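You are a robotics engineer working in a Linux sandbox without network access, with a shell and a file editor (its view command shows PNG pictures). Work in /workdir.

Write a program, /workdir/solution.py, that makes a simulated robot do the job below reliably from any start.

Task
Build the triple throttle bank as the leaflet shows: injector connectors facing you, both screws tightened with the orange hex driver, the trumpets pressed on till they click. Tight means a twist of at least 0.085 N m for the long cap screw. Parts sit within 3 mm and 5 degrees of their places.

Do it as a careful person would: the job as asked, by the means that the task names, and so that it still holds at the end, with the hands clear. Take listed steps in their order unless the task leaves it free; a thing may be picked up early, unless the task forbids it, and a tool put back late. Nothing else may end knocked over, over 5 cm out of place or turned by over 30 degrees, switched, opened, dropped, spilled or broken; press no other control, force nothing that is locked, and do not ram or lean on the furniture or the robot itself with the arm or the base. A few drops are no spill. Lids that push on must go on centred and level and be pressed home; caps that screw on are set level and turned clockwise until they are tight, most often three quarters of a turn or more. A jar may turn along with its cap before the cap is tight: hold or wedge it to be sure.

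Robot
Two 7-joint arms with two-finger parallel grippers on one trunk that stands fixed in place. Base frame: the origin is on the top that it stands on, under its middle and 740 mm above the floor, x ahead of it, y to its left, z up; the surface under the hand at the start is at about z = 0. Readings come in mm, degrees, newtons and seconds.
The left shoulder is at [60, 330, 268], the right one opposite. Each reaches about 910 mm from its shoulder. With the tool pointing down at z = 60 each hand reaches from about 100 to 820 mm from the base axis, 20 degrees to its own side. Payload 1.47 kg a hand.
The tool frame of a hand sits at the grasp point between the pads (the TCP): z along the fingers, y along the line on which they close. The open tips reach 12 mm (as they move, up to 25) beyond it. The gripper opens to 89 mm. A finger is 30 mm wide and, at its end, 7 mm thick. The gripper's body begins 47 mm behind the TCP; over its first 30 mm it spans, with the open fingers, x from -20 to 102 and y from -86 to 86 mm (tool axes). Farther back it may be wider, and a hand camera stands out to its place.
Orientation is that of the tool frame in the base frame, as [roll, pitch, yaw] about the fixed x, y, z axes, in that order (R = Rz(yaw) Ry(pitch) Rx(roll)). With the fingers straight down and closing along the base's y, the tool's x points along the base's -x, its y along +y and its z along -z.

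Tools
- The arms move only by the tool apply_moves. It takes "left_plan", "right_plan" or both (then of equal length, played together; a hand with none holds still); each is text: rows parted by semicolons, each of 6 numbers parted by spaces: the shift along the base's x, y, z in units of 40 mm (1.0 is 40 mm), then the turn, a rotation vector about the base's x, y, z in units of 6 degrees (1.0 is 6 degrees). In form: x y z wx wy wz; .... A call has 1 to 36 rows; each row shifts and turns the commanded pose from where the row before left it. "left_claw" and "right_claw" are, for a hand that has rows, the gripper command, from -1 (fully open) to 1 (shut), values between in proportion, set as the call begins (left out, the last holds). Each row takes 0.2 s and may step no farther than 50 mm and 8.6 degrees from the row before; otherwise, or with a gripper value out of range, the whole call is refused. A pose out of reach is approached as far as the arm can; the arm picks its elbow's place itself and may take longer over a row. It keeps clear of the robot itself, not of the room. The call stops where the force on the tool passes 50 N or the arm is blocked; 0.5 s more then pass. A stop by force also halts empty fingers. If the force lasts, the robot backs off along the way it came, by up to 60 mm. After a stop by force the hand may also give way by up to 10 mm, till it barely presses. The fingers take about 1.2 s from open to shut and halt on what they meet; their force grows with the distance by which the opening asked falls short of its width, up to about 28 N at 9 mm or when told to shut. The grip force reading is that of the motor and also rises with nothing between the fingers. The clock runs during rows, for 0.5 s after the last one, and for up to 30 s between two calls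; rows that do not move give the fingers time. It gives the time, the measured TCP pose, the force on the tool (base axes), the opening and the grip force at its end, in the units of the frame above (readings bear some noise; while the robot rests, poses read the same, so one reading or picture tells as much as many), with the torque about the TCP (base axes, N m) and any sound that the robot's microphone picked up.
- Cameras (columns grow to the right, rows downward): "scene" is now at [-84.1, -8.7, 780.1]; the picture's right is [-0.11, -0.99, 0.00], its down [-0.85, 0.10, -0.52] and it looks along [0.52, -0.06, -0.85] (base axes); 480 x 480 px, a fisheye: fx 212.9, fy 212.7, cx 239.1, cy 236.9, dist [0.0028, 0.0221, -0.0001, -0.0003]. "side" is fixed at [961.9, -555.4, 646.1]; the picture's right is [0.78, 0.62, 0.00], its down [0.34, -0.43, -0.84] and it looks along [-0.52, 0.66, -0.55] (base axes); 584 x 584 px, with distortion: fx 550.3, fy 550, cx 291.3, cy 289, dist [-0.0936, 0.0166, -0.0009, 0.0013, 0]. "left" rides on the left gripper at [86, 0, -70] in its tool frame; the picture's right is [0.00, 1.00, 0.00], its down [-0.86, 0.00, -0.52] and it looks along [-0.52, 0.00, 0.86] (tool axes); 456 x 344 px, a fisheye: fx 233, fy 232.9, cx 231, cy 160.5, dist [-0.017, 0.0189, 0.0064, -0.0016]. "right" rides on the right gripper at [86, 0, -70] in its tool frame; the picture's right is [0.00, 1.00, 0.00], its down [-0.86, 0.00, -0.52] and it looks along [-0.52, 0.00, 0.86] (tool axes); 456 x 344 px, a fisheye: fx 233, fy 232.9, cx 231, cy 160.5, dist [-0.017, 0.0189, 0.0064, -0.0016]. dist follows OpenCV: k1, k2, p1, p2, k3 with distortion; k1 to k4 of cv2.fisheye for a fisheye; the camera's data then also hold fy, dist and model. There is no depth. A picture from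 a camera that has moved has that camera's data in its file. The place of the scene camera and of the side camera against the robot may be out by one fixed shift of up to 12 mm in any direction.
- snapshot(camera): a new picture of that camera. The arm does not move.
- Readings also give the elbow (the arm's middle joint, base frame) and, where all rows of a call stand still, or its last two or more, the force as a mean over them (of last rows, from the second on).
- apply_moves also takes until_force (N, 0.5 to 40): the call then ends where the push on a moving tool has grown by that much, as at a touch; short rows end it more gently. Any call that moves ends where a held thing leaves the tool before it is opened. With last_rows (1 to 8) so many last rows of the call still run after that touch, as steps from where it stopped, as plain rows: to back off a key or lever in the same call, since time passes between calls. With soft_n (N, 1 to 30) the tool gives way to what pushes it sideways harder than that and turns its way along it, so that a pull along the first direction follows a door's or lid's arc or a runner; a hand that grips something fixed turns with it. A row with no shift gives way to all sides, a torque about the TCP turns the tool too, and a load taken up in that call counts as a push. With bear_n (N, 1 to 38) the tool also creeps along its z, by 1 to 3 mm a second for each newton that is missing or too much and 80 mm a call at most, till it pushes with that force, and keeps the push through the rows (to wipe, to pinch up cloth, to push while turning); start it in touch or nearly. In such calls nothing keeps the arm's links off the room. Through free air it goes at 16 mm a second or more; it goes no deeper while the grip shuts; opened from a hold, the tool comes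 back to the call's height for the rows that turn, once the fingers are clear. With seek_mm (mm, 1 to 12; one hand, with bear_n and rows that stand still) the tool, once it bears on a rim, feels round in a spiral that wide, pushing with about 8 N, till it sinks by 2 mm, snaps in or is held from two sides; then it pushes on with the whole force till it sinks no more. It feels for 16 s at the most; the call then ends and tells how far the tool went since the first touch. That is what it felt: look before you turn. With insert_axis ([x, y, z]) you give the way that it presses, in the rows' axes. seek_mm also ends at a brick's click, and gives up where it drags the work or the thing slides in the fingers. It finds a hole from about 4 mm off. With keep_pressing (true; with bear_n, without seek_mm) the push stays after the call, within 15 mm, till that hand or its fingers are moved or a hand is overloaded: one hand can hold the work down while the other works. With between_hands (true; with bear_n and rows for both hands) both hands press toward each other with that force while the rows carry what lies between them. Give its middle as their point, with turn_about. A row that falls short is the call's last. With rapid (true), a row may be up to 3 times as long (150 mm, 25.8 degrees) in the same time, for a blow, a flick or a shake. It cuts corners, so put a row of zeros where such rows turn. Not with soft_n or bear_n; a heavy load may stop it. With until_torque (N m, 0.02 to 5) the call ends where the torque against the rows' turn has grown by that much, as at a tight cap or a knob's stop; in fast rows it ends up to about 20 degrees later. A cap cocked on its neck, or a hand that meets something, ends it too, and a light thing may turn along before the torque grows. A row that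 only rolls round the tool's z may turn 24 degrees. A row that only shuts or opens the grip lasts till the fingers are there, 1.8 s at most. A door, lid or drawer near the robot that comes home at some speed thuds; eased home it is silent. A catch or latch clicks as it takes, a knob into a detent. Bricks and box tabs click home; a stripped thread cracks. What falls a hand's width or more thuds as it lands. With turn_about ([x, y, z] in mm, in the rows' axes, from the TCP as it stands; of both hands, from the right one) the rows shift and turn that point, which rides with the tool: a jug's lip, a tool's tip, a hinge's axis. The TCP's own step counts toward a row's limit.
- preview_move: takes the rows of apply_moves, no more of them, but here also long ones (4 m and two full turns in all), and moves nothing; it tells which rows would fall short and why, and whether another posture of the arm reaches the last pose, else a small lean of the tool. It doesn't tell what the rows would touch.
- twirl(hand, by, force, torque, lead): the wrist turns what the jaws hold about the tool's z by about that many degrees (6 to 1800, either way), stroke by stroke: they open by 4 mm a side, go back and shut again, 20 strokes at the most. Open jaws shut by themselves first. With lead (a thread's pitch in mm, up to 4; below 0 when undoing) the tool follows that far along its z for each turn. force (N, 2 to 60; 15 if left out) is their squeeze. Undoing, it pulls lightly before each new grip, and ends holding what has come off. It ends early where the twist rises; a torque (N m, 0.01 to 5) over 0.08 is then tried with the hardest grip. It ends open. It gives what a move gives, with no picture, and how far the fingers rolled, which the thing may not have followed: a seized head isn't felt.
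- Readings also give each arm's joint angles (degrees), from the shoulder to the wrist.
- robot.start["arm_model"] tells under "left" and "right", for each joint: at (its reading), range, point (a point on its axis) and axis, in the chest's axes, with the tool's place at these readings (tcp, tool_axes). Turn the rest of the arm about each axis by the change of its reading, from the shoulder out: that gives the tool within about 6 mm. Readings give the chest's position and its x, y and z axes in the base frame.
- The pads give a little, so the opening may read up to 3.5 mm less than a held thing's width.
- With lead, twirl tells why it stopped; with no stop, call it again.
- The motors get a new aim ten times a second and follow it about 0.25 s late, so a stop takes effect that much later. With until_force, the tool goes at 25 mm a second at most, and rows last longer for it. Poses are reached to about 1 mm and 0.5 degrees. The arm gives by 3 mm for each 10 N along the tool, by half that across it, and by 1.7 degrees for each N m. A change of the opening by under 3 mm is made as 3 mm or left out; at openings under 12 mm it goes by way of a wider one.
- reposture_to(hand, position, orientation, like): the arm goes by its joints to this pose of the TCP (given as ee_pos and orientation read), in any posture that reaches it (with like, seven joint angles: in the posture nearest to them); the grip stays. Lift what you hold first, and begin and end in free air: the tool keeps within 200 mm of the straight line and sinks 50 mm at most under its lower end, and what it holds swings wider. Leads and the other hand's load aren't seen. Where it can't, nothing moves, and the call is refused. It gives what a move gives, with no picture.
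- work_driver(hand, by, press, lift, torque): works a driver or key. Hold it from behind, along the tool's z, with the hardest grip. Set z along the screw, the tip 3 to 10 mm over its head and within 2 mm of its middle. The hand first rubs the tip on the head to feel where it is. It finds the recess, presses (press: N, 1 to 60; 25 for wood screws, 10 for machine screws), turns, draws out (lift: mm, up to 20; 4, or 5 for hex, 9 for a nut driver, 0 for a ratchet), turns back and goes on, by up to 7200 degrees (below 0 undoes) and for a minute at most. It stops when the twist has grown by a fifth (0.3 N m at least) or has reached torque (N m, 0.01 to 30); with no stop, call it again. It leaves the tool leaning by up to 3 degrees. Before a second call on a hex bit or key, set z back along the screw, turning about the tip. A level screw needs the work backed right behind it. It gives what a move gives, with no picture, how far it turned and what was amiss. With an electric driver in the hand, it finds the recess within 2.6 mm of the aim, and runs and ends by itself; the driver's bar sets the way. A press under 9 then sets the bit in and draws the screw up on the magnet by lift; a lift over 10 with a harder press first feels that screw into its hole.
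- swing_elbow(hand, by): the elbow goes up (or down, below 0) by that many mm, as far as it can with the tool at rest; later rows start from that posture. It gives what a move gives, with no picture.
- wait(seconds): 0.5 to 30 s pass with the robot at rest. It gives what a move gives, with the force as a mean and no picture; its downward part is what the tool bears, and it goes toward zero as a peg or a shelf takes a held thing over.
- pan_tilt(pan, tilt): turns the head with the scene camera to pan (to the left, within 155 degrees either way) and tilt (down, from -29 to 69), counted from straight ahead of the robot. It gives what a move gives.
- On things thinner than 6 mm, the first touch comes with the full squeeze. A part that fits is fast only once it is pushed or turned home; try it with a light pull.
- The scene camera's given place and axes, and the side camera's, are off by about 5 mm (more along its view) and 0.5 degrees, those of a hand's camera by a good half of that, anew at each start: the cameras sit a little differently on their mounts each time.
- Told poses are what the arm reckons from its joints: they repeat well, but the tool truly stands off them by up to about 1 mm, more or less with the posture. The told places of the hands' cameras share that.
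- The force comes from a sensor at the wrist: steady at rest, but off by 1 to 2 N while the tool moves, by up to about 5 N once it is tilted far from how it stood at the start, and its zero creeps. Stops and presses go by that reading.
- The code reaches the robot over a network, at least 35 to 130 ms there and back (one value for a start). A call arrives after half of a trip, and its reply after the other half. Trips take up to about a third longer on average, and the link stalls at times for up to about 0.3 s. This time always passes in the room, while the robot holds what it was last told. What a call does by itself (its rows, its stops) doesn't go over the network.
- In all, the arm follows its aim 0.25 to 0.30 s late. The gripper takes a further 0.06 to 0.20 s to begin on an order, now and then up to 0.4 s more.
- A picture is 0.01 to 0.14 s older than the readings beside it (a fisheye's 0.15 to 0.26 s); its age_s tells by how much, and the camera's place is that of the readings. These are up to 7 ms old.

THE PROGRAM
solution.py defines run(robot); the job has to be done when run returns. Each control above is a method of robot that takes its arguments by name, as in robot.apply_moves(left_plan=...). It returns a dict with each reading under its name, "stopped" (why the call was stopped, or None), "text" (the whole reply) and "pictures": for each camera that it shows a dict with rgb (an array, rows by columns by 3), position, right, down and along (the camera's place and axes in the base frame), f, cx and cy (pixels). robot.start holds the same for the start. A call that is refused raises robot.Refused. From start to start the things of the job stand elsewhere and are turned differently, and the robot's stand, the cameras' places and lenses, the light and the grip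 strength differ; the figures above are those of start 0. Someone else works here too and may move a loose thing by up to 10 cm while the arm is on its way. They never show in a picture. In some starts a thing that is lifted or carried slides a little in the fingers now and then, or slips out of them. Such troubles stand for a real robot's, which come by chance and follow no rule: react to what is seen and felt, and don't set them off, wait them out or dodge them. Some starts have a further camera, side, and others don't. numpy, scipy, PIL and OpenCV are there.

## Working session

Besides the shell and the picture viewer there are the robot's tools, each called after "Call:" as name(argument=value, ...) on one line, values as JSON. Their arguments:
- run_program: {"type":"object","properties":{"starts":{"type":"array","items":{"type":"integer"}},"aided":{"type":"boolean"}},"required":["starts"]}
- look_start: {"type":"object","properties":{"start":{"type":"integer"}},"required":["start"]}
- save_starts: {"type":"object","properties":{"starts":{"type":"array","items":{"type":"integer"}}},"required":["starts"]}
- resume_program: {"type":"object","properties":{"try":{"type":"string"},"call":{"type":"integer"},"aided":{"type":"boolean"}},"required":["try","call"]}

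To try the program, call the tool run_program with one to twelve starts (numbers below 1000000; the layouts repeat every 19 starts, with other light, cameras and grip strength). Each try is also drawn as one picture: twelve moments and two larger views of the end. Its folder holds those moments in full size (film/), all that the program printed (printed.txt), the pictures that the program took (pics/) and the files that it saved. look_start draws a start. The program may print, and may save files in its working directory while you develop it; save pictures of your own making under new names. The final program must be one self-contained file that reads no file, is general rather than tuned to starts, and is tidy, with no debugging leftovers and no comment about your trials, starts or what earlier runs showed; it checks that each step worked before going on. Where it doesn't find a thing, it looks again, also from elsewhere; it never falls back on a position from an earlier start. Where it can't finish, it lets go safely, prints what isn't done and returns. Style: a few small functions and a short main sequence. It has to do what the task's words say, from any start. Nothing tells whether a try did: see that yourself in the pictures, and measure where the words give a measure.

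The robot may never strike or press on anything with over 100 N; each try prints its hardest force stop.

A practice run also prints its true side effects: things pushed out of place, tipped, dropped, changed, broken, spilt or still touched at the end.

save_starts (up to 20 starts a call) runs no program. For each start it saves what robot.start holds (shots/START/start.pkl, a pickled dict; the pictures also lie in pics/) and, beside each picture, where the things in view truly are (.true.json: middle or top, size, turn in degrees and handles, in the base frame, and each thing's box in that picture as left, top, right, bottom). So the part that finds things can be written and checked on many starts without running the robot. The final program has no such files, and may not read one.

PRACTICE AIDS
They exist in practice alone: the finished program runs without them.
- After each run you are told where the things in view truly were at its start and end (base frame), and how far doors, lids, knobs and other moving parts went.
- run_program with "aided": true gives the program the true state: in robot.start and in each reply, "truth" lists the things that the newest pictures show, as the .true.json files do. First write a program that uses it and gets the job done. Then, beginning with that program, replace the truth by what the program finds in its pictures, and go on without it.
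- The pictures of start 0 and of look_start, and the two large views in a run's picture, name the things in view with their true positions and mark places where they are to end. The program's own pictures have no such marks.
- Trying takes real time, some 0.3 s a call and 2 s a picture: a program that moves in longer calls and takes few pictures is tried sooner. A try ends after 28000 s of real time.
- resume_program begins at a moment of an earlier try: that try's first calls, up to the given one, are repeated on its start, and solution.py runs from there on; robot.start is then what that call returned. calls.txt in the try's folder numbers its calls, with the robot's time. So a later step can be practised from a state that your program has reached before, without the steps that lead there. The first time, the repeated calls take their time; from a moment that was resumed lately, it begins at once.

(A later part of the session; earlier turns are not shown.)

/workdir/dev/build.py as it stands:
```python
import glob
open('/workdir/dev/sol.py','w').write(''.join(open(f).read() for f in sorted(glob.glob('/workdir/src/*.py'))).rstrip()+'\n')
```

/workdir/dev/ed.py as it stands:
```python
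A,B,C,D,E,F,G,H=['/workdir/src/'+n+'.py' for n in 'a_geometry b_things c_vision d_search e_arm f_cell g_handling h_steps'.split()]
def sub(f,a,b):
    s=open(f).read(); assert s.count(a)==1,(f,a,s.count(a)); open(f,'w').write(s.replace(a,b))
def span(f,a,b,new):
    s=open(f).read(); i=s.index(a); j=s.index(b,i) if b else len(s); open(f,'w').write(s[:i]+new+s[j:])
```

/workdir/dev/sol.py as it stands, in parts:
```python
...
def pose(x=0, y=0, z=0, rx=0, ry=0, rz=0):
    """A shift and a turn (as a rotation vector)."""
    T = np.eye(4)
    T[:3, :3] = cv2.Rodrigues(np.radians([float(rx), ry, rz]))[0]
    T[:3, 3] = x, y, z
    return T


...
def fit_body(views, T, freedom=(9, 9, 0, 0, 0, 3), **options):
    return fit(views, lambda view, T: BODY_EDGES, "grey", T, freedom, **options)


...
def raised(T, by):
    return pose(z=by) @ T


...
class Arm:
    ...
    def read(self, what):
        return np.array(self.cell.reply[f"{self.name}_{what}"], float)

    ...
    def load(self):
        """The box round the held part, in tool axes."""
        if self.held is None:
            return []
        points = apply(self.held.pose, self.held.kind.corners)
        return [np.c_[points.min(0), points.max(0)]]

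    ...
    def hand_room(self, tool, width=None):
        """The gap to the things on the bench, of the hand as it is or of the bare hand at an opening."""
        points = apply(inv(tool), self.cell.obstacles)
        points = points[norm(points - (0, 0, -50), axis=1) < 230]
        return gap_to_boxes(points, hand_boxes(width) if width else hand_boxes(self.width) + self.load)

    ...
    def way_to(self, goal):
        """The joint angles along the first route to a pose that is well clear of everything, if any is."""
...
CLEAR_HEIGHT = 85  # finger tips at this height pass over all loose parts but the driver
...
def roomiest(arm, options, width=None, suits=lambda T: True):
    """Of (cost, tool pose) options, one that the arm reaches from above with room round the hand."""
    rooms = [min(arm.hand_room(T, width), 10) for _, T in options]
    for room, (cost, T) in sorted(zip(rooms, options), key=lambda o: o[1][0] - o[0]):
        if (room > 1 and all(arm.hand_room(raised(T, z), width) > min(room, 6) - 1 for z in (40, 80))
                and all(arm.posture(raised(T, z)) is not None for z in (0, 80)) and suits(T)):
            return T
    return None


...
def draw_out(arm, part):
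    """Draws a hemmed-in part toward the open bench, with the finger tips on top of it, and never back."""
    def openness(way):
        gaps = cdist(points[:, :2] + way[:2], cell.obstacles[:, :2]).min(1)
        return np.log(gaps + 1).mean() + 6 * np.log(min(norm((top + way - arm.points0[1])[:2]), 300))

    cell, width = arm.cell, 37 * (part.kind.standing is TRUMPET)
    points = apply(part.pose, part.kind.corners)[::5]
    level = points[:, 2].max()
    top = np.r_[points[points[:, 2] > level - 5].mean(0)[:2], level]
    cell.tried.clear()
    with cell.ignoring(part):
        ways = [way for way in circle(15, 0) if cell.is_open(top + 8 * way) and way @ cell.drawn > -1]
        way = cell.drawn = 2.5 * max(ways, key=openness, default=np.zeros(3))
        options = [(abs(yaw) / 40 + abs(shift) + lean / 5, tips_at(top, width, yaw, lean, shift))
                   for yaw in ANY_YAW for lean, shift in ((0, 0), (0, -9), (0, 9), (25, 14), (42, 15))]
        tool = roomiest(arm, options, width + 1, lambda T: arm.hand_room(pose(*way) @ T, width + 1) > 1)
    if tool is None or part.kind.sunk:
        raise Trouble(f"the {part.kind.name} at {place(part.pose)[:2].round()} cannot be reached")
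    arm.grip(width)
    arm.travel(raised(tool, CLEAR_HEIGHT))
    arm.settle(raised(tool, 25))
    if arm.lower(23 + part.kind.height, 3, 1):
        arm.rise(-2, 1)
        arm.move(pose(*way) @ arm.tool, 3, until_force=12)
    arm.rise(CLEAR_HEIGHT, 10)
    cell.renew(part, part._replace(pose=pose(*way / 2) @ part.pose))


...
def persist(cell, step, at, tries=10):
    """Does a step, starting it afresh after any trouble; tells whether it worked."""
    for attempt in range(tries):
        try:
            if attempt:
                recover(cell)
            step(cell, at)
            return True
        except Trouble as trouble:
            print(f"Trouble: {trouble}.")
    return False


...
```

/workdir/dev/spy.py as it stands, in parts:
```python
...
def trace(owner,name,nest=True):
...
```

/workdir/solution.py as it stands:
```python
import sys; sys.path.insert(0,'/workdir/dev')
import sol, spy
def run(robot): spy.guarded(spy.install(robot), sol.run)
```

```bash
cd /workdir/dev; cat > e1.py <<'E'
from ed import *
sub(G,'''        tool = roomiest(arm, options, width + 1, lambda T: arm.hand_room(pose(*way) @ T, width + 1) > 1)
''','''        tool = roomiest(arm, options, width + 1, lambda T: arm.hand_room(pose(*way) @ T, width + 1) > 1
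                        and arm.way_to(raised(T, CLEAR_HEIGHT)) is not None)
''')
E
python3 e1.py; python3 build.py; cat > lands.py <<'E'
"""Where real slips happened and where the part came to rest."""
import glob,re,pickle,sys,numpy as np
for d in sorted(glob.glob('/workdir/runs/0*')):
    n=d.split('/')[-1]
    if n[:3] not in sys.argv[1:]: continue
    try: txt=open(d+'/trace.txt').read()
    except Exception: continue
    ms=list(re.finditer(r'#(\d+) (?:HELD|look)[^\n]*\n\s*! check_hold the (?:fallen )?(\w+) slipped',txt))
    if not ms: continue
    L=pickle.load(open(d+'/calls.pkl','rb'))
    for m in ms:
        i=int(m[1]); kind=m[2]
        take=list(re.finditer(r'> take \w+ [a-z ]+\[(\S+) (\S+)',txt[:m.start()]))[-1]
        y0=float(re.findall(r'= fit_body[^\n]*-> \(\[\S+ (\S+)',txt[:m.start()])[-1])
        before={tuple(np.round(np.array(t['centre'])/6)) for n_,k,r in L[:i-4] if isinstance(r,dict) for t in r.get('truth') or [] if t['name'].endswith(kind)}
        seen=[t for n_,k,r in L[i:i+400] if isinstance(r,dict) for t in r.get('truth') or [] if t['name'].endswith(kind) and tuple(np.round(np.array(t['centre'])/6)) not in before and t['centre'][2]<45]
        h=L[i][1]['camera']; j=i
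        while h+'_ee_pos' not in L[j][2]: j-=1
        print(n,kind,'taken',take[1],take[2],'noticed at',np.round(L[j][2][h+'_ee_pos']),'y0',round(y0),'lies',(seen[0]['centre'],seen[0]['tilt']) if seen else '?')
E
python3 lands.py 034 035 036 037 049 050 052
```

```text
034_start1 seal taken 554.2 -95.9 noticed at [ 451. -105.   96.] y0 -25 lies ([446.0, -214.0, 16.0], 0)
034_start9 trumpet taken 569.2 211.8 noticed at [ 400. -106.  152.] y0 -25 lies ([403.0, 219.0, 33.0], 0)
035_start1 seal taken 546.6 -150.1 noticed at [ 580. -260.  109.] y0 -25 lies ([540.0, -135.0, 6.0], 0)
035_start7 spacer taken 487.9 -278.2 noticed at [ 580. -260.  119.] y0 -26 lies ([497.0, -280.0, 7.0], 90)
036_start7 rail taken 518.0 -55.4 noticed at [ 566. -161.  138.] y0 -25 lies ([522.0, -109.0, 28.0], 90)
049_start27 seal taken 537.0 -73.3 noticed at [449.  73.  97.] y0 74 lies ([332.0, -153.0, 15.0], 0)
049_start30 screw taken 489.9 196.8 noticed at [507. -20. 183.] y0 -76 lies ([521.0, 4.0, 4.0], 87)
049_start32 rail taken 548.7 -242.2 noticed at [ 580. -391.  122.] y0 -125 lies ([583.0, -379.0, 16.0], 0)
050_start33 trumpet taken 277.4 415.7 noticed at [396. 476. 132.] y0 75 lies ([372.0, 434.0, 23.0], 0)
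050_start36 injector taken 595.6 -390.3 noticed at [ 578. -259.  187.] y0 -25 lies ([547.0, -231.0, 9.0], 90)
050_start36 trumpet taken 436.8 487.2 noticed at [481. 296. 216.] y0 -25 lies ([369.0, 312.0, 26.0], 87)
050_start37 injector taken 504.4 -497.6 noticed at [ 508. -490.  111.] y0 74 lies ([613.0, -504.0, 9.0], 90)
052_start39 injector taken 201.1 -347.1 noticed at [ 212. -346.  157.] y0 -25 lies ([247.0, -313.0, 9.0], 90)
052_start40 injector taken 307.0 -461.7 noticed at [ 450. -102.  178.] y0 -25 lies ([512.0, -247.0, 9.0], 90)
052_start40 driver taken 569.4 324.8 noticed at [479. -57. 312.] y0 -24 lies ([580.0, -89.0, 13.0], 90)
052_start40 trumpet taken 400.0 420.5 noticed at [447. 261. 225.] y0 -24 lies ([316.0, 312.0, 23.0], 180)
052_start41 spacer taken 505.7 16.3 noticed at [506.  16. 119.] y0 -26 lies ([547.0, -59.0, 7.0], 90)
052_start41 rail taken 584.5 -10.6 noticed at [585. -10. 115.] y0 -26 lies ([598.0, 3.0, 16.0], 0)
052_start41 trumpet taken 569.2 183.5 noticed at [568. 183. 130.] y0 -25 lies ([564.0, 180.0, 23.0], 0)
```

```bash
cd /workdir/dev; cat > e1.py <<'E'
from ed import *
sub(H,'''        except Trouble as trouble:
            print(f"Trouble: {trouble}.")''','''        except (Trouble, ValueError, cv2.error) as trouble:  # a poor picture may defeat a fit
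            print(f"Trouble: {trouble}.")''')
E
python3 e1.py; python3 build.py; cat > lint.py <<'E'
import ast,re,collections,sys,builtins
src=open('/workdir/dev/sol.py').read(); t=ast.parse(src)
print('lines',src.count('\n'),'max len',max(map(len,src.split('\n'))))
words=collections.Counter(re.findall(r'\w+',src))
for n in ast.walk(t):
    if isinstance(n,(ast.FunctionDef,ast.ClassDef)) and words[n.name]<2 and n.name!='run': print('unused def',n.name)
    if isinstance(n,ast.alias) and words[(n.asname or n.name)]<2: print('unused import',n.name)
    if isinstance(n,ast.Attribute) and isinstance(n.ctx,ast.Store) and words[n.attr]<2: print('unused attr',n.attr)
    if isinstance(n,ast.FunctionDef):
        st={x.id for x in ast.walk(n) if isinstance(x,ast.Name) and isinstance(x.ctx,ast.Store)}|{a.arg for a in n.args.args}
        ld={x.id for x in ast.walk(n) if isinstance(x,ast.Name) and isinstance(x.ctx,ast.Load)}
        if u:=st-ld-{'_','self'}: print('unused local',n.name,u)
        if n.end_lineno-n.lineno>28: print('long',n.name,n.end_lineno-n.lineno)
for n in t.body:
    if isinstance(n,ast.Assign):
        for x in ast.walk(n.targets[0]):
            if isinstance(x,ast.Name) and words[x.id]<2: print('unused const',x.id)
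print([l.strip()[l.strip().index('#'):] for l in src.split('\n') if '#' in l and '-----' not in l])
E
python3 lint.py; grep -n "open(\|truth\|pickle\|sleep" sol.py
```

```text
lines 1480 max len 117
long fit 37
unused local roomiest {'cost'}
['# The mix of R, G, B that brings a colour out, and its bounds in (log R/G, log B/G).', "# The finger tips' height on a part, its width, the opening asked, and the turns and shifts to choose from.", '# one end may rest on something', "# the height of the body's base plate", '# a sign hangs behind the robot', '# with a load the robot declines wider swings of a joint, or takes ways of its own', '# driving swings the shoulder inward', '# out from under something', '# how far ahead and aside things can lie', '# the length of the block that the screws stand in', '# finger tips at this height pass over all loose parts but the driver', '# how much wider than a part the fingers open', "# of the fingers' lower corner", '# it touches something of its colour', '# it gets a look from another side', '# the fingers centre it', '# the ground behind it is too dark', '# N m, twice what the screws need', '# it may have dropped into its place', '# it has rolled onto its edge and is held by its faces', '# it has gone home by itself', '# at that height the bit shows against the rail', '# a poor picture may defeat a fit']
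858:    def is_open(self, point):
874:                if part.score > 0.5 and self.is_open(place(part.pose)):
1051:        ways = [way for way in circle(15, 0) if cell.is_open(top + 8 * way) and way @ cell.drawn > -1]
```

```bash
cd /workdir/dev; python3 - <<'E'
from ed import *
sub(G,'for room, (cost, T) in sorted','for room, (_, T) in sorted')
E
python3 build.py; cp sol.py ../solution.py; cp -r ../src ../src_053; cd ..; python3 -c "import solution; print(solution.run)"; md5sum solution.py
```

```text
<function run at 0x7fa3055d5260>
6bcbe9fc17be5b821388a3f892f1b91d  solution.py
```

Call:
run_program(starts=[44,45,46,47,48,49,50,51,52,53,54,55])

```text
start 44: the program ran to its end; ended at 1638 s after 984 calls; force stops 0; side effects: none; picture: runs/053_start44/film.png
truly, at the start (base frame, mm): seat seal middle [489.0, -345.0, 6.0], turned 34.0 degrees; rail injector middle [546.0, -466.0, 34.0], turned -48.0 degrees; seat seal middle [334.0, -172.0, 6.0], turned 129.0 degrees; rail injector middle [544.0, -289.0, 34.0], turned -82.0 degrees; seat seal middle [512.0, -155.0, 6.0], turned -81.0 degrees; rail injector middle [235.0, -394.0, 34.0], turned 27.0 degrees; rail spacer middle [630.0, -274.0, 15.0], turned 156.0 degrees; rail spacer middle [628.0, -543.0, 15.0], turned 171.0 degrees; fuel rail middle [593.0, -117.0, 16.0], turned 84.0 degrees; long cap screw middle [490.0, 103.0, 30.0], turned 90.0 degrees; long cap screw middle [490.0, 147.0, 30.0], turned 90.0 degrees; intake trumpet middle [415.0, 50.0, 23.0], turned 82.0 degrees; intake trumpet middle [580.0, 66.0, 23.0], turned 73.0 degrees; intake trumpet middle [391.0, 228.0, 23.0], turned 62.0 degrees; triple bank leaflet middle [169.0, -34.0, 133.0], turned 94.0 degrees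; large hex driver middle [570.0, 225.0, 80.0], turned 90.0 degrees
truly, at the end (base frame, mm): seat seal middle [450.0, -205.0, 51.0], turned 36.0 degrees; rail injector middle [457.0, -125.0, 69.0], turned 90.0 degrees; seat seal middle [450.0, -45.0, 51.0], turned 134.0 degrees; rail injector middle [457.0, -205.0, 69.0], turned 89.0 degrees; seat seal middle [450.0, -125.0, 51.0], turned -100.0 degrees; rail injector middle [458.0, -45.0, 69.0], turned 90.0 degrees; rail spacer middle [475.0, -165.0, 75.0], turned 154.0 degrees; rail spacer middle [475.0, -85.0, 75.0], turned 171.0 degrees; fuel rail middle [462.0, -113.0, 106.0], turned 90.0 degrees; long cap screw middle [475.0, -85.0, 76.0], turned 92.0 degrees; long cap screw middle [475.0, -165.0, 76.0], turned 63.0 degrees; intake trumpet middle [400.0, -125.0, 98.0], turned 171.0 degrees; intake trumpet middle [400.0, -205.0, 98.0], turned 89.0 degrees; intake trumpet middle [400.0, -45.0, 98.0], turned -118.0 degrees; large hex driver middle [570.0, 225.0, 80.0], turned 90.0 degrees
Trouble: the trumpet is not in its place.

start 45: the program ran to its end; ended at 1664 s after 954 calls; force stops 0; side effects: none; picture: runs/053_start45/film.png
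truly, at the start (base frame, mm): seat seal middle [610.0, -118.0, 6.0], turned 53.0 degrees; rail injector middle [300.0, -322.0, 34.0], turned 9.0 degrees; seat seal middle [488.0, -360.0, 6.0], turned -12.0 degrees; rail injector middle [545.0, -303.0, 34.0], turned 119.0 degrees; seat seal middle [617.0, 49.0, 6.0], turned 19.0 degrees; rail injector middle [442.0, -244.0, 34.0], turned 71.0 degrees; rail spacer middle [487.0, -278.0, 15.0], turned 38.0 degrees; rail spacer middle [316.0, -110.0, 15.0], turned 173.0 degrees; fuel rail middle [532.0, -44.0, 16.0], turned 83.0 degrees; long cap screw middle [490.0, 203.0, 30.0], turned 90.0 degrees; long cap screw middle [490.0, 247.0, 30.0], turned 90.0 degrees; intake trumpet middle [384.0, 202.0, 23.0], turned 22.0 degrees; intake trumpet middle [276.0, 266.0, 23.0], turned 45.0 degrees; intake trumpet middle [267.0, 416.0, 23.0], turned -137.0 degrees; triple bank leaflet middle [175.0, -36.0, 133.0], turned 86.0 degrees; large hex driver middle [570.0, 325.0, 80.0], turned 90.0 degrees
truly, at the end (base frame, mm): seat seal middle [450.0, -105.0, 51.0], turned 41.0 degrees; rail injector middle [457.0, 55.0, 69.0], turned 90.0 degrees; seat seal middle [450.0, 55.0, 51.0], turned -74.0 degrees; rail injector middle [457.0, -105.0, 69.0], turned 91.0 degrees; seat seal middle [450.0, -25.0, 51.0], turned 35.0 degrees; rail injector middle [457.0, -25.0, 69.0], turned 89.0 degrees; rail spacer middle [475.0, -65.0, 75.0], turned 38.0 degrees; rail spacer middle [475.0, 15.0, 75.0], turned 158.0 degrees; fuel rail middle [462.0, -13.0, 106.0], turned 90.0 degrees; long cap screw middle [475.0, 15.0, 76.0], turned 88.0 degrees; long cap screw middle [475.0, -65.0, 76.0], turned 74.0 degrees; intake trumpet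 middle [400.0, -105.0, 98.0], turned 38.0 degrees; intake trumpet middle [400.0, 55.0, 98.0], turned 30.0 degrees; intake trumpet middle [400.0, -25.0, 98.0], turned -153.0 degrees; large hex driver middle [570.0, 326.0, 80.0], turned 90.0 degrees
Trouble: the driver has slid askew in the fingers.

start 46: the program ran to its end; ended at 1569 s after 913 calls; force stops 0; side effects: none; picture: runs/053_start46/film.png
truly, at the start (base frame, mm): seat seal middle [600.0, -117.0, 6.0], turned -31.0 degrees; rail injector middle [468.0, -214.0, 34.0], turned -9.0 degrees; seat seal middle [332.0, -153.0, 6.0], turned 15.0 degrees; rail injector middle [524.0, -292.0, 34.0], turned 92.0 degrees; seat seal middle [538.0, -72.0, 6.0], turned -99.0 degrees; rail injector middle [601.0, -179.0, 34.0], turned -108.0 degrees; rail spacer middle [587.0, -322.0, 15.0], turned 154.0 degrees; rail spacer middle [511.0, -185.0, 15.0], turned 2.0 degrees; fuel rail middle [532.0, 108.0, 16.0], turned 81.0 degrees; long cap screw middle [490.0, 303.0, 30.0], turned 90.0 degrees; long cap screw middle [490.0, 347.0, 30.0], turned 90.0 degrees; intake trumpet middle [566.0, 286.0, 23.0], turned -76.0 degrees; intake trumpet middle [273.0, 294.0, 23.0], turned 13.0 degrees; intake trumpet middle [432.0, 419.0, 23.0], turned 160.0 degrees; triple bank leaflet middle [180.0, 32.0, 133.0], turned 90.0 degrees; large hex driver middle [570.0, 425.0, 80.0], turned 90.0 degrees
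truly, at the end (base frame, mm): seat seal middle [450.0, -5.0, 51.0], turned -75.0 degrees; rail injector middle [457.0, 75.0, 69.0], turned 91.0 degrees; seat seal middle [450.0, 75.0, 51.0], turned 31.0 degrees; rail injector middle [457.0, 156.0, 69.0], turned 89.0 degrees; seat seal middle [450.0, 155.0, 51.0], turned -155.0 degrees; rail injector middle [457.0, -5.0, 70.0], turned 90.0 degrees; rail spacer middle [475.0, 115.0, 75.0], turned 149.0 degrees; rail spacer middle [475.0, 35.0, 75.0], turned -13.0 degrees; fuel rail middle [462.0, 88.0, 106.0], turned 90.0 degrees; long cap screw middle [475.0, 115.0, 76.0], turned 72.0 degrees; long cap screw middle [475.0, 35.0, 76.0], turned 92.0 degrees; intake trumpet middle [400.0, -5.0, 98.0], turned -76.0 degrees; intake trumpet middle [400.0, 155.0, 98.0], turned -2.0 degrees; intake trumpet middle [400.0, 75.0, 98.0], turned 144.0 degrees; large hex driver middle [570.0, 425.0, 80.0], turned 91.0 degrees
Trouble: the seal slipped out of the fingers.

start 47: the program ran to its end; ended at 1836 s after 1012 calls; force stops 0; side effects: none; picture: runs/053_start47/film.png
truly, at the start (base frame, mm): seat seal middle [460.0, -194.0, 6.0], turned 111.0 degrees; rail injector middle [322.0, -237.0, 34.0], turned -50.0 degrees; seat seal middle [508.0, -331.0, 6.0], turned -29.0 degrees; rail injector middle [544.0, -273.0, 34.0], turned 84.0 degrees; seat seal middle [513.0, -160.0, 6.0], turned -80.0 degrees; rail injector middle [626.0, -271.0, 34.0], turned -139.0 degrees; rail spacer middle [509.0, -204.0, 15.0], turned 58.0 degrees; rail spacer middle [598.0, -404.0, 15.0], turned -120.0 degrees; fuel rail middle [545.0, 32.0, 16.0], turned -109.0 degrees; long cap screw middle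 [490.0, 203.0, 30.0], turned 90.0 degrees; long cap screw middle [490.0, 247.0, 30.0], turned 90.0 degrees; intake trumpet middle [404.0, 218.0, 23.0], turned -141.0 degrees; intake trumpet middle [311.0, 331.0, 23.0], turned -160.0 degrees; intake trumpet middle [569.0, 213.0, 23.0], turned -38.0 degrees; large hex driver middle [570.0, 325.0, 80.0], turned 90.0 degrees; triple bank leaflet middle [180.0, -61.0, 133.0], turned 90.0 degrees
truly, at the end (base frame, mm): seat seal middle [450.0, -25.0, 51.0], turned 19.0 degrees; rail injector middle [457.0, 55.0, 69.0], turned 90.0 degrees; seat seal middle [450.0, -105.0, 51.0], turned -45.0 degrees; rail injector middle [457.0, -105.0, 69.0], turned 90.0 degrees; seat seal middle [450.0, 55.0, 51.0], turned -63.0 degrees; rail injector middle [457.0, -25.0, 69.0], turned 88.0 degrees; rail spacer middle [475.0, 15.0, 75.0], turned 51.0 degrees; rail spacer middle [475.0, -65.0, 75.0], turned -120.0 degrees; fuel rail middle [463.0, -13.0, 106.0], turned 90.0 degrees; long cap screw middle [475.0, 15.0, 76.0], turned 79.0 degrees; long cap screw middle [475.0, -65.0, 76.0], turned 76.0 degrees; intake trumpet middle [400.0, -25.0, 98.0], turned -126.0 degrees; intake trumpet middle [400.0, 55.0, 98.0], turned -160.0 degrees; intake trumpet middle [400.0, -105.0, 98.0], turned -23.0 degrees; large hex driver middle [570.0, 325.0, 80.0], turned 87.0 degrees
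Trouble: the spacer slipped out of the fingers.
Trouble: the driver has slid askew in the fingers.

start 48: the program ran to its end; ended at 1940 s after 1123 calls; force stops 0; side effects: none; picture: runs/053_start48/film.png
truly, at the start (base frame, mm): seat seal middle [541.0, -240.0, 6.0], turned -88.0 degrees; rail injector middle [249.0, -178.0, 34.0], turned 154.0 degrees; seat seal middle [193.0, -354.0, 6.0], turned 89.0 degrees; rail injector middle [498.0, -17.0, 34.0], turned -68.0 degrees; seat seal middle [568.0, -290.0, 6.0], turned -114.0 degrees; rail injector middle [300.0, -314.0, 34.0], turned -60.0 degrees; rail spacer middle [573.0, -333.0, 15.0], turned 56.0 degrees; rail spacer middle [500.0, -461.0, 15.0], turned -169.0 degrees; fuel rail middle [604.0, -3.0, 16.0], turned 88.0 degrees; long cap screw middle [490.0, 203.0, 30.0], turned 90.0 degrees; long cap screw middle [490.0, 247.0, 30.0], turned 90.0 degrees; intake trumpet middle [598.0, 170.0, 23.0], turned 25.0 degrees; intake trumpet middle [412.0, 244.0, 23.0], turned 167.0 degrees; intake trumpet middle [362.0, 462.0, 23.0], turned -47.0 degrees; triple bank leaflet middle [232.0, 81.0, 133.0], turned 91.0 degrees; large hex driver middle [570.0, 325.0, 80.0], turned 90.0 degrees
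truly, at the end (base frame, mm): seat seal middle [450.0, -25.0, 51.0], turned -89.0 degrees; rail injector middle [457.0, 55.0, 69.0], turned 91.0 degrees; seat seal middle [450.0, 55.0, 51.0], turned 89.0 degrees; rail injector middle [457.0, -25.0, 69.0], turned 91.0 degrees; seat seal middle [450.0, -105.0, 51.0], turned -52.0 degrees; rail injector middle [457.0, -105.0, 69.0], turned 91.0 degrees; rail spacer middle [475.0, -65.0, 75.0], turned 57.0 degrees; rail spacer middle [475.0, 15.0, 75.0], turned -154.0 degrees; fuel rail middle [462.0, -13.0, 106.0], turned 90.0 degrees; long cap screw middle [475.0, 15.0, 76.0], turned 99.0 degrees; long cap screw middle [475.0, -65.0, 76.0], turned 71.0 degrees; intake trumpet middle [400.0, 55.0, 98.0], turned 41.0 degrees; intake trumpet middle [400.0, -25.0, 98.0], turned -176.0 degrees; intake trumpet middle [400.0, -105.0, 98.0], turned -62.0 degrees; large hex driver middle [570.0, 325.0, 80.0], turned 90.0 degrees
Trouble: the injector has slid askew in the fingers.
Trouble: the injector slipped out of the fingers.
Trouble: no injector could be picked up.
Trouble: the driver has slid askew in the fingers.

start 49: the program ran to its end; ended at 1563 s after 854 calls; force stops 0; side effects: none; picture: runs/053_start49/film.png
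truly, at the start (base frame, mm): seat seal middle [543.0, -281.0, 6.0], turned 144.0 degrees; rail injector middle [457.0, -340.0, 34.0], turned -39.0 degrees; seat seal middle [581.0, -478.0, 6.0], turned 27.0 degrees; rail injector middle [475.0, -256.0, 34.0], turned -20.0 degrees; seat seal middle [437.0, -558.0, 6.0], turned 130.0 degrees; rail injector middle [614.0, -195.0, 34.0], turned 144.0 degrees; rail spacer middle [368.0, -242.0, 15.0], turned 84.0 degrees; rail spacer middle [238.0, -402.0, 15.0], turned -13.0 degrees; fuel rail middle [537.0, -88.0, 16.0], turned 85.0 degrees; long cap screw middle [490.0, 153.0, 30.0], turned 90.0 degrees; long cap screw middle [490.0, 197.0, 30.0], turned 90.0 degrees; intake trumpet middle [571.0, 103.0, 23.0], turned 135.0 degrees; intake trumpet middle [495.0, 309.0, 23.0], turned 28.0 degrees; intake trumpet middle [283.0, 325.0, 23.0], turned 103.0 degrees; triple bank leaflet middle [211.0, 10.0, 133.0], turned 104.0 degrees; large hex driver middle [570.0, 275.0, 80.0], turned 90.0 degrees
truly, at the end (base frame, mm): seat seal middle [450.0, -75.0, 51.0], turned 158.0 degrees; rail injector middle [457.0, 5.0, 69.0], turned 90.0 degrees; seat seal middle [450.0, -155.0, 51.0], turned 30.0 degrees; rail injector middle [457.0, -75.0, 69.0], turned 90.0 degrees; seat seal middle [450.0, 5.0, 51.0], turned 161.0 degrees; rail injector middle [457.0, -155.0, 69.0], turned 90.0 degrees; rail spacer middle [475.0, -115.0, 75.0], turned 54.0 degrees; rail spacer middle [475.0, -35.0, 75.0], turned -27.0 degrees; fuel rail middle [462.0, -63.0, 106.0], turned 90.0 degrees; long cap screw middle [475.0, -115.0, 76.0], turned 86.0 degrees; long cap screw middle [475.0, -35.0, 76.0], turned 86.0 degrees; intake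 trumpet middle [400.0, -155.0, 98.0], turned 149.0 degrees; intake trumpet middle [400.0, -75.0, 98.0], turned 13.0 degrees; intake trumpet middle [400.0, 5.0, 98.0], turned 88.0 degrees; large hex driver middle [570.0, 275.0, 80.0], turned 90.0 degrees

start 50: the program ran to its end; ended at 1424 s after 832 calls; force stops 0; side effects: none; picture: runs/053_start50/film.png
truly, at the start (base frame, mm): seat seal middle [523.0, -241.0, 6.0], turned -160.0 degrees; rail injector middle [527.0, -294.0, 34.0], turned -50.0 degrees; seat seal middle [625.0, -205.0, 6.0], turned 11.0 degrees; rail injector middle [452.0, -202.0, 34.0], turned 28.0 degrees; seat seal middle [606.0, -351.0, 6.0], turned -86.0 degrees; rail injector middle [336.0, -392.0, 34.0], turned 1.0 degrees; rail spacer middle [406.0, -450.0, 15.0], turned 22.0 degrees; rail spacer middle [238.0, -310.0, 15.0], turned -153.0 degrees; fuel rail middle [557.0, 13.0, 16.0], turned -115.0 degrees; long cap screw middle [490.0, 203.0, 30.0], turned 90.0 degrees; long cap screw middle [490.0, 247.0, 30.0], turned 90.0 degrees; intake trumpet middle [371.0, 221.0, 23.0], turned 153.0 degrees; intake trumpet middle [388.0, 371.0, 23.0], turned -129.0 degrees; intake trumpet middle [490.0, 461.0, 23.0], turned 140.0 degrees; triple bank leaflet middle [191.0, -27.0, 133.0], turned 94.0 degrees; large hex driver middle [570.0, 325.0, 80.0], turned 90.0 degrees
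truly, at the end (base frame, mm): seat seal middle [450.0, 55.0, 51.0], turned -144.0 degrees; rail injector middle [457.0, -105.0, 69.0], turned 89.0 degrees; seat seal middle [450.0, -25.0, 51.0], turned 11.0 degrees; rail injector middle [457.0, -25.0, 69.0], turned 91.0 degrees; seat seal middle [450.0, -105.0, 51.0], turned -86.0 degrees; rail injector middle [457.0, 55.0, 69.0], turned 92.0 degrees; rail spacer middle [475.0, 15.0, 75.0], turned 21.0 degrees; rail spacer middle [475.0, -65.0, 75.0], turned -148.0 degrees; fuel rail middle [462.0, -13.0, 106.0], turned 90.0 degrees; long cap screw middle [475.0, -65.0, 76.0], turned 87.0 degrees; long cap screw middle [475.0, 15.0, 76.0], turned 73.0 degrees; intake trumpet middle [400.0, -25.0, 98.0], turned 167.0 degrees; intake trumpet middle [400.0, -105.0, 98.0], turned -131.0 degrees; intake trumpet middle [400.0, 55.0, 98.0], turned 129.0 degrees; large hex driver middle [569.0, 324.0, 80.0], turned 90.0 degrees
Trouble: the seal has shifted in the fingers.

start 51: the program ran to its end; ended at 1547 s after 881 calls; force stops 0; side effects: none; picture: runs/053_start51/film.png
truly, at the start (base frame, mm): seat seal middle [530.0, -576.0, 6.0], turned 18.0 degrees; rail injector middle [323.0, -315.0, 34.0], turned 47.0 degrees; seat seal middle [585.0, -475.0, 6.0], turned -69.0 degrees; rail injector middle [461.0, -440.0, 34.0], turned 32.0 degrees; seat seal middle [305.0, -433.0, 6.0], turned -150.0 degrees; rail injector middle [314.0, -570.0, 34.0], turned 94.0 degrees; rail spacer middle [404.0, -296.0, 15.0], turned 6.0 degrees; rail spacer middle [438.0, -355.0, 15.0], turned 10.0 degrees; fuel rail middle [558.0, -230.0, 16.0], turned 90.0 degrees; long cap screw middle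 [490.0, 103.0, 30.0], turned 90.0 degrees; long cap screw middle [490.0, 147.0, 30.0], turned 90.0 degrees; intake trumpet middle [531.0, -14.0, 23.0], turned -94.0 degrees; intake trumpet middle [281.0, 233.0, 23.0], turned 37.0 degrees; intake trumpet middle [394.0, 267.0, 23.0], turned 45.0 degrees; large hex driver middle [570.0, 225.0, 80.0], turned 90.0 degrees; triple bank leaflet middle [223.0, -48.0, 133.0], turned 77.0 degrees
truly, at the end (base frame, mm): seat seal middle [450.0, -125.0, 51.0], turned 46.0 degrees; rail injector middle [457.0, -125.0, 69.0], turned 89.0 degrees; seat seal middle [450.0, -205.0, 51.0], turned -51.0 degrees; rail injector middle [457.0, -45.0, 69.0], turned 89.0 degrees; seat seal middle [450.0, -45.0, 51.0], turned -135.0 degrees; rail injector middle [457.0, -205.0, 69.0], turned 90.0 degrees; rail spacer middle [475.0, -85.0, 75.0], turned -23.0 degrees; rail spacer middle [475.0, -165.0, 75.0], turned 10.0 degrees; fuel rail middle [462.0, -113.0, 106.0], turned 90.0 degrees; long cap screw middle [475.0, -85.0, 76.0], turned 123.0 degrees; long cap screw middle [475.0, -165.0, 76.0], turned 89.0 degrees; intake trumpet middle [400.0, -205.0, 98.0], turned -124.0 degrees; intake trumpet middle [400.0, -45.0, 98.0], turned -8.0 degrees; intake trumpet middle [400.0, -125.0, 98.0], turned 45.0 degrees; large hex driver middle [570.0, 225.0, 80.0], turned 89.0 degrees

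start 52: the program ran to its end; ended at 1834 s after 1035 calls; force stops 0; side effects: none; picture: runs/053_start52/film.png
truly, at the start (base frame, mm): seat seal middle [537.0, -231.0, 6.0], turned 99.0 degrees; rail injector middle [322.0, -122.0, 34.0], turned 30.0 degrees; seat seal middle [376.0, -95.0, 6.0], turned 104.0 degrees; rail injector middle [261.0, -161.0, 34.0], turned 128.0 degrees; seat seal middle [484.0, -151.0, 6.0], turned 143.0 degrees; rail injector middle [598.0, -126.0, 34.0], turned -127.0 degrees; rail spacer middle [611.0, -298.0, 15.0], turned 122.0 degrees; rail spacer middle [585.0, -63.0, 15.0], turned 104.0 degrees; fuel rail middle [579.0, 101.0, 16.0], turned 69.0 degrees; long cap screw middle [490.0, 303.0, 30.0], turned 90.0 degrees; long cap screw middle [490.0, 347.0, 30.0], turned 90.0 degrees; intake trumpet middle [470.0, 504.0, 23.0], turned -143.0 degrees; intake trumpet middle [415.0, 388.0, 23.0], turned 17.0 degrees; intake trumpet middle [277.0, 415.0, 23.0], turned -94.0 degrees; triple bank leaflet middle [234.0, 134.0, 133.0], turned 89.0 degrees; large hex driver middle [570.0, 425.0, 80.0], turned 90.0 degrees
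truly, at the end (base frame, mm): seat seal middle [450.0, 155.0, 51.0], turned 101.0 degrees; rail injector middle [457.0, -5.0, 69.0], turned 90.0 degrees; seat seal middle [450.0, 75.0, 51.0], turned 30.0 degrees; rail injector middle [457.0, 155.0, 69.0], turned 90.0 degrees; seat seal middle [450.0, -5.0, 51.0], turned 135.0 degrees; rail injector middle [457.0, 75.0, 69.0], turned 90.0 degrees; rail spacer middle [475.0, 35.0, 75.0], turned 117.0 degrees; rail spacer middle [475.0, 115.0, 75.0], turned 90.0 degrees; fuel rail middle [462.0, 87.0, 106.0], turned 90.0 degrees; long cap screw middle [475.0, 35.0, 76.0], turned 71.0 degrees; long cap screw middle [475.0, 115.0, 76.0], turned 69.0 degrees; intake trumpet middle [400.0, -5.0, 98.0], turned -158.0 degrees; intake trumpet middle [400.0, 75.0, 98.0], turned 17.0 degrees; intake trumpet middle [400.0, 155.0, 98.0], turned -109.0 degrees; large hex driver middle [570.0, 425.0, 80.0], turned 90.0 degrees; triple bank leaflet middle [234.0, 134.0, 133.0], turned 89.0 degrees
Trouble: the injector has slid askew in the fingers.
Trouble: the driver has slid askew in the fingers.

start 53: the program ran to its end; ended at 1420 s after 806 calls; force stops 0; side effects: none; picture: runs/053_start53/film.png
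truly, at the start (base frame, mm): seat seal middle [535.0, -329.0, 6.0], turned 53.0 degrees; rail injector middle [581.0, -427.0, 34.0], turned 16.0 degrees; seat seal middle [341.0, -192.0, 6.0], turned -26.0 degrees; rail injector middle [317.0, -125.0, 34.0], turned -26.0 degrees; seat seal middle [620.0, -309.0, 6.0], turned 159.0 degrees; rail injector middle [537.0, -242.0, 34.0], turned -55.0 degrees; rail spacer middle [232.0, -316.0, 15.0], turned 41.0 degrees; rail spacer middle [466.0, -230.0, 15.0], turned 151.0 degrees; fuel rail middle [556.0, -85.0, 16.0], turned -71.0 degrees; long cap screw middle [490.0, 203.0, 30.0], turned 90.0 degrees; long cap screw middle [490.0, 247.0, 30.0], turned 90.0 degrees; intake trumpet middle [332.0, -36.0, 23.0], turned -132.0 degrees; intake trumpet middle [388.0, 260.0, 23.0], turned 120.0 degrees; intake trumpet middle [504.0, 444.0, 23.0], turned 170.0 degrees; triple bank leaflet middle [163.0, 9.0, 133.0], turned 92.0 degrees; large hex driver middle [570.0, 325.0, 80.0], turned 90.0 degrees
truly, at the end (base frame, mm): seat seal middle [450.0, -105.0, 51.0], turned 66.0 degrees; rail injector middle [457.0, 55.0, 69.0], turned 90.0 degrees; seat seal middle [450.0, 55.0, 51.0], turned -71.0 degrees; rail injector middle [457.0, -105.0, 69.0], turned 90.0 degrees; seat seal middle [450.0, -25.0, 51.0], turned 175.0 degrees; rail injector middle [457.0, -25.0, 69.0], turned 90.0 degrees; rail spacer middle [475.0, 15.0, 75.0], turned 54.0 degrees; rail spacer middle [475.0, -65.0, 75.0], turned 136.0 degrees; fuel rail middle [463.0, -13.0, 106.0], turned 90.0 degrees; long cap screw middle [475.0, 15.0, 76.0], turned 89.0 degrees; long cap screw middle [475.0, -65.0, 76.0], turned 75.0 degrees; intake trumpet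 middle [400.0, -105.0, 98.0], turned -132.0 degrees; intake trumpet middle [400.0, 55.0, 98.0], turned 120.0 degrees; intake trumpet middle [400.0, -25.0, 98.0], turned 155.0 degrees; large hex driver middle [569.0, 326.0, 80.0], turned 90.0 degrees

start 54: the program ran to its end; ended at 1865 s after 1589 calls; force stops 0; side effects: bank screw1 on the floor; picture: runs/053_start54/film.png
truly, at the start (base frame, mm): seat seal middle [598.0, -318.0, 6.0], turned -103.0 degrees; rail injector middle [392.0, -425.0, 34.0], turned -110.0 degrees; seat seal middle [544.0, -344.0, 6.0], turned -67.0 degrees; rail injector middle [500.0, -167.0, 34.0], turned -29.0 degrees; seat seal middle [554.0, -139.0, 6.0], turned -153.0 degrees; rail injector middle [213.0, -321.0, 34.0], turned 23.0 degrees; rail spacer middle [514.0, -247.0, 15.0], turned 171.0 degrees; rail spacer middle [451.0, -329.0, 15.0], turned 120.0 degrees; fuel rail middle [531.0, 15.0, 16.0], turned -80.0 degrees; long cap screw middle [490.0, 203.0, 30.0], turned 90.0 degrees; long cap screw middle [490.0, 247.0, 30.0], turned 90.0 degrees; intake trumpet middle [468.0, 325.0, 23.0], turned 101.0 degrees; intake trumpet middle [281.0, 392.0, 23.0], turned 111.0 degrees; intake trumpet middle [378.0, 413.0, 23.0], turned -24.0 degrees; triple bank leaflet middle [191.0, -41.0, 133.0], turned 85.0 degrees; large hex driver middle [570.0, 325.0, 80.0], turned 90.0 degrees
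truly, at the end (base frame, mm): seat seal middle [449.0, -25.0, 51.0], turned -121.0 degrees; rail injector middle [457.0, -25.0, 69.0], turned 90.0 degrees; seat seal middle [450.0, 55.0, 51.0], turned -85.0 degrees; rail injector middle [457.0, -106.0, 69.0], turned 87.0 degrees; seat seal middle [450.0, -105.0, 51.0], turned -153.0 degrees; rail injector middle [457.0, 55.0, 69.0], turned 95.0 degrees; rail spacer middle [475.0, 15.0, 75.0], turned 173.0 degrees; rail spacer middle [475.0, -65.0, 75.0], turned 120.0 degrees; fuel rail middle [462.0, -13.0, 106.0], turned 90.0 degrees; long cap screw middle [771.0, 38.0, -736.0], turned -141.0 degrees; long cap screw middle [475.0, -65.0, 82.0], turned 90.0 degrees; intake trumpet middle [468.0, 325.0, 23.0], turned 101.0 degrees; intake trumpet middle [281.0, 392.0, 23.0], turned 111.0 degrees; intake trumpet middle [378.0, 413.0, 23.0], turned -24.0 degrees; large hex driver middle [570.0, 325.0, 80.0], turned 90.0 degrees
Trouble: the injector is not in its place.
Trouble: the screw is not in its place.
Trouble: no screw was found.
Trouble: no screw was found.
Trouble: no screw was found.
Trouble: no screw was found.
Trouble: no screw was found.
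Trouble: no screw was found.
Trouble: no screw was found.
Trouble: no screw was found.
Trouble: no screw was found.
Trouble: no screw was found.
Not done: putting the screws in, tightening the screws, putting the driver back, setting the connectors straight, the trumpets

start 55: the program ran to its end; ended at 351 s after 255 calls; force stops 0; side effects: none; picture: runs/053_start55/film.png
truly, at the start (base frame, mm): seat seal middle [455.0, -286.0, 6.0], turned 106.0 degrees; rail injector middle [542.0, -291.0, 34.0], turned 165.0 degrees; seat seal middle [233.0, -431.0, 6.0], turned 128.0 degrees; rail injector middle [598.0, -384.0, 34.0], turned 153.0 degrees; seat seal middle [258.0, -260.0, 6.0], turned 35.0 degrees; rail injector middle [422.0, -505.0, 34.0], turned -162.0 degrees; rail spacer middle [326.0, -87.0, 15.0], turned 3.0 degrees; rail spacer middle [636.0, -231.0, 15.0], turned 65.0 degrees; fuel rail middle [585.0, 6.0, 16.0], turned -90.0 degrees; long cap screw middle [490.0, 203.0, 30.0], turned 90.0 degrees; long cap screw middle [490.0, 247.0, 30.0], turned 90.0 degrees; intake trumpet middle [437.0, 487.0, 23.0], turned -67.0 degrees; intake trumpet middle [579.0, 238.0, 23.0], turned 122.0 degrees; intake trumpet middle [427.0, 372.0, 23.0], turned 51.0 degrees; triple bank leaflet middle [171.0, 11.0, 133.0], turned 92.0 degrees; large hex driver middle [570.0, 325.0, 80.0], turned 90.0 degrees
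truly, at the end (base frame, mm): seat seal middle [450.0, -105.0, 52.0], turned 106.0 degrees; rail injector middle [542.0, -291.0, 34.0], turned 165.0 degrees; seat seal middle [450.0, -25.0, 52.0], turned 140.0 degrees; rail injector middle [598.0, -384.0, 34.0], turned 153.0 degrees; seat seal middle [164.0, -227.0, 6.0], turned -19.0 degrees; rail injector middle [422.0, -505.0, 34.0], turned -162.0 degrees; rail spacer middle [326.0, -87.0, 15.0], turned 3.0 degrees; rail spacer middle [636.0, -231.0, 15.0], turned 65.0 degrees; fuel rail middle [585.0, 6.0, 16.0], turned -90.0 degrees; long cap screw middle [490.0, 203.0, 30.0], turned 90.0 degrees; long cap screw middle [490.0, 247.0, 30.0], turned 90.0 degrees; intake trumpet middle [437.0, 487.0, 23.0], turned -67.0 degrees; intake trumpet middle [579.0, 238.0, 23.0], turned 122.0 degrees; intake trumpet middle [427.0, 372.0, 23.0], turned 51.0 degrees; large hex driver middle [570.0, 325.0, 80.0], turned 90.0 degrees
Trouble: the seal at [ 164. -228.] cannot be reached.
Trouble: the seal at [ 164. -228.] cannot be reached.
Trouble: the seal at [ 164. -228.] cannot be reached.
Trouble: the seal at [ 164. -228.] cannot be reached.
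Trouble: the seal at [ 164. -228.] cannot be reached.
Trouble: the seal at [ 164. -228.] cannot be reached.
Trouble: the seal at [ 164. -228.] cannot be reached.
Trouble: the seal at [ 164. -228.] cannot be reached.
Trouble: the seal at [ 164. -228.] cannot be reached.
Trouble: the seal at [ 164. -228.] cannot be reached.
Not done: the seals, making room round the rail, the injectors, the spacers, the rail, putting the screws in, tightening the screws, putting the driver back, setting the connectors straight, the trumpets
```

```bash
cd /workdir; ls; ls runs | tail -15; md5sum solution.py dev/sol.py; wc -l src/*.py; cat runs/053_start55/printed.txt; cat runs/053_start54/printed.txt
```

```text
dev
my
pics
runs
shots
solution.py
src
src_026
src_034
src_035
src_036
src_048
src_050
src_053
start0
trace.txt
052_start41
052_start42
052_start43
053_start44
053_start45
053_start46
053_start47
053_start48
053_start49
053_start50
053_start51
053_start52
053_start53
053_start54
053_start55
6bcbe9fc17be5b821388a3f892f1b91d  solution.py
6bcbe9fc17be5b821388a3f892f1b91d  dev/sol.py
   83 src/a_geometry.py
  132 src/b_things.py
  197 src/c_vision.py
   80 src/d_search.py
  226 src/e_arm.py
  236 src/f_cell.py
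  289 src/g_handling.py
  237 src/h_steps.py
 1480 total
Trouble: the seal at [ 164. -228.] cannot be reached.
Trouble: the seal at [ 164. -228.] cannot be reached.
Trouble: the seal at [ 164. -228.] cannot be reached.
Trouble: the seal at [ 164. -228.] cannot be reached.
Trouble: the seal at [ 164. -228.] cannot be reached.
Trouble: the seal at [ 164. -228.] cannot be reached.
Trouble: the seal at [ 164. -228.] cannot be reached.
Trouble: the seal at [ 164. -228.] cannot be reached.
Trouble: the seal at [ 164. -228.] cannot be reached.
Trouble: the seal at [ 164. -228.] cannot be reached.
Not done: the seals, making room round the rail, the injectors, the spacers, the rail, putting the screws in, tightening the screws, putting the driver back, setting the connectors straight, the trumpets
Trouble: the injector is not in its place.
Trouble: the screw is not in its place.
Trouble: no screw was found.
Trouble: no screw was found.
Trouble: no screw was found.
Trouble: no screw was found.
Trouble: no screw was found.
Trouble: no screw was found.
Trouble: no screw was found.
Trouble: no screw was found.
Trouble: no screw was found.
Trouble: no screw was found.
Not done: putting the screws in, tightening the screws, putting the driver back, setting the connectors straight, the trumpets
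```

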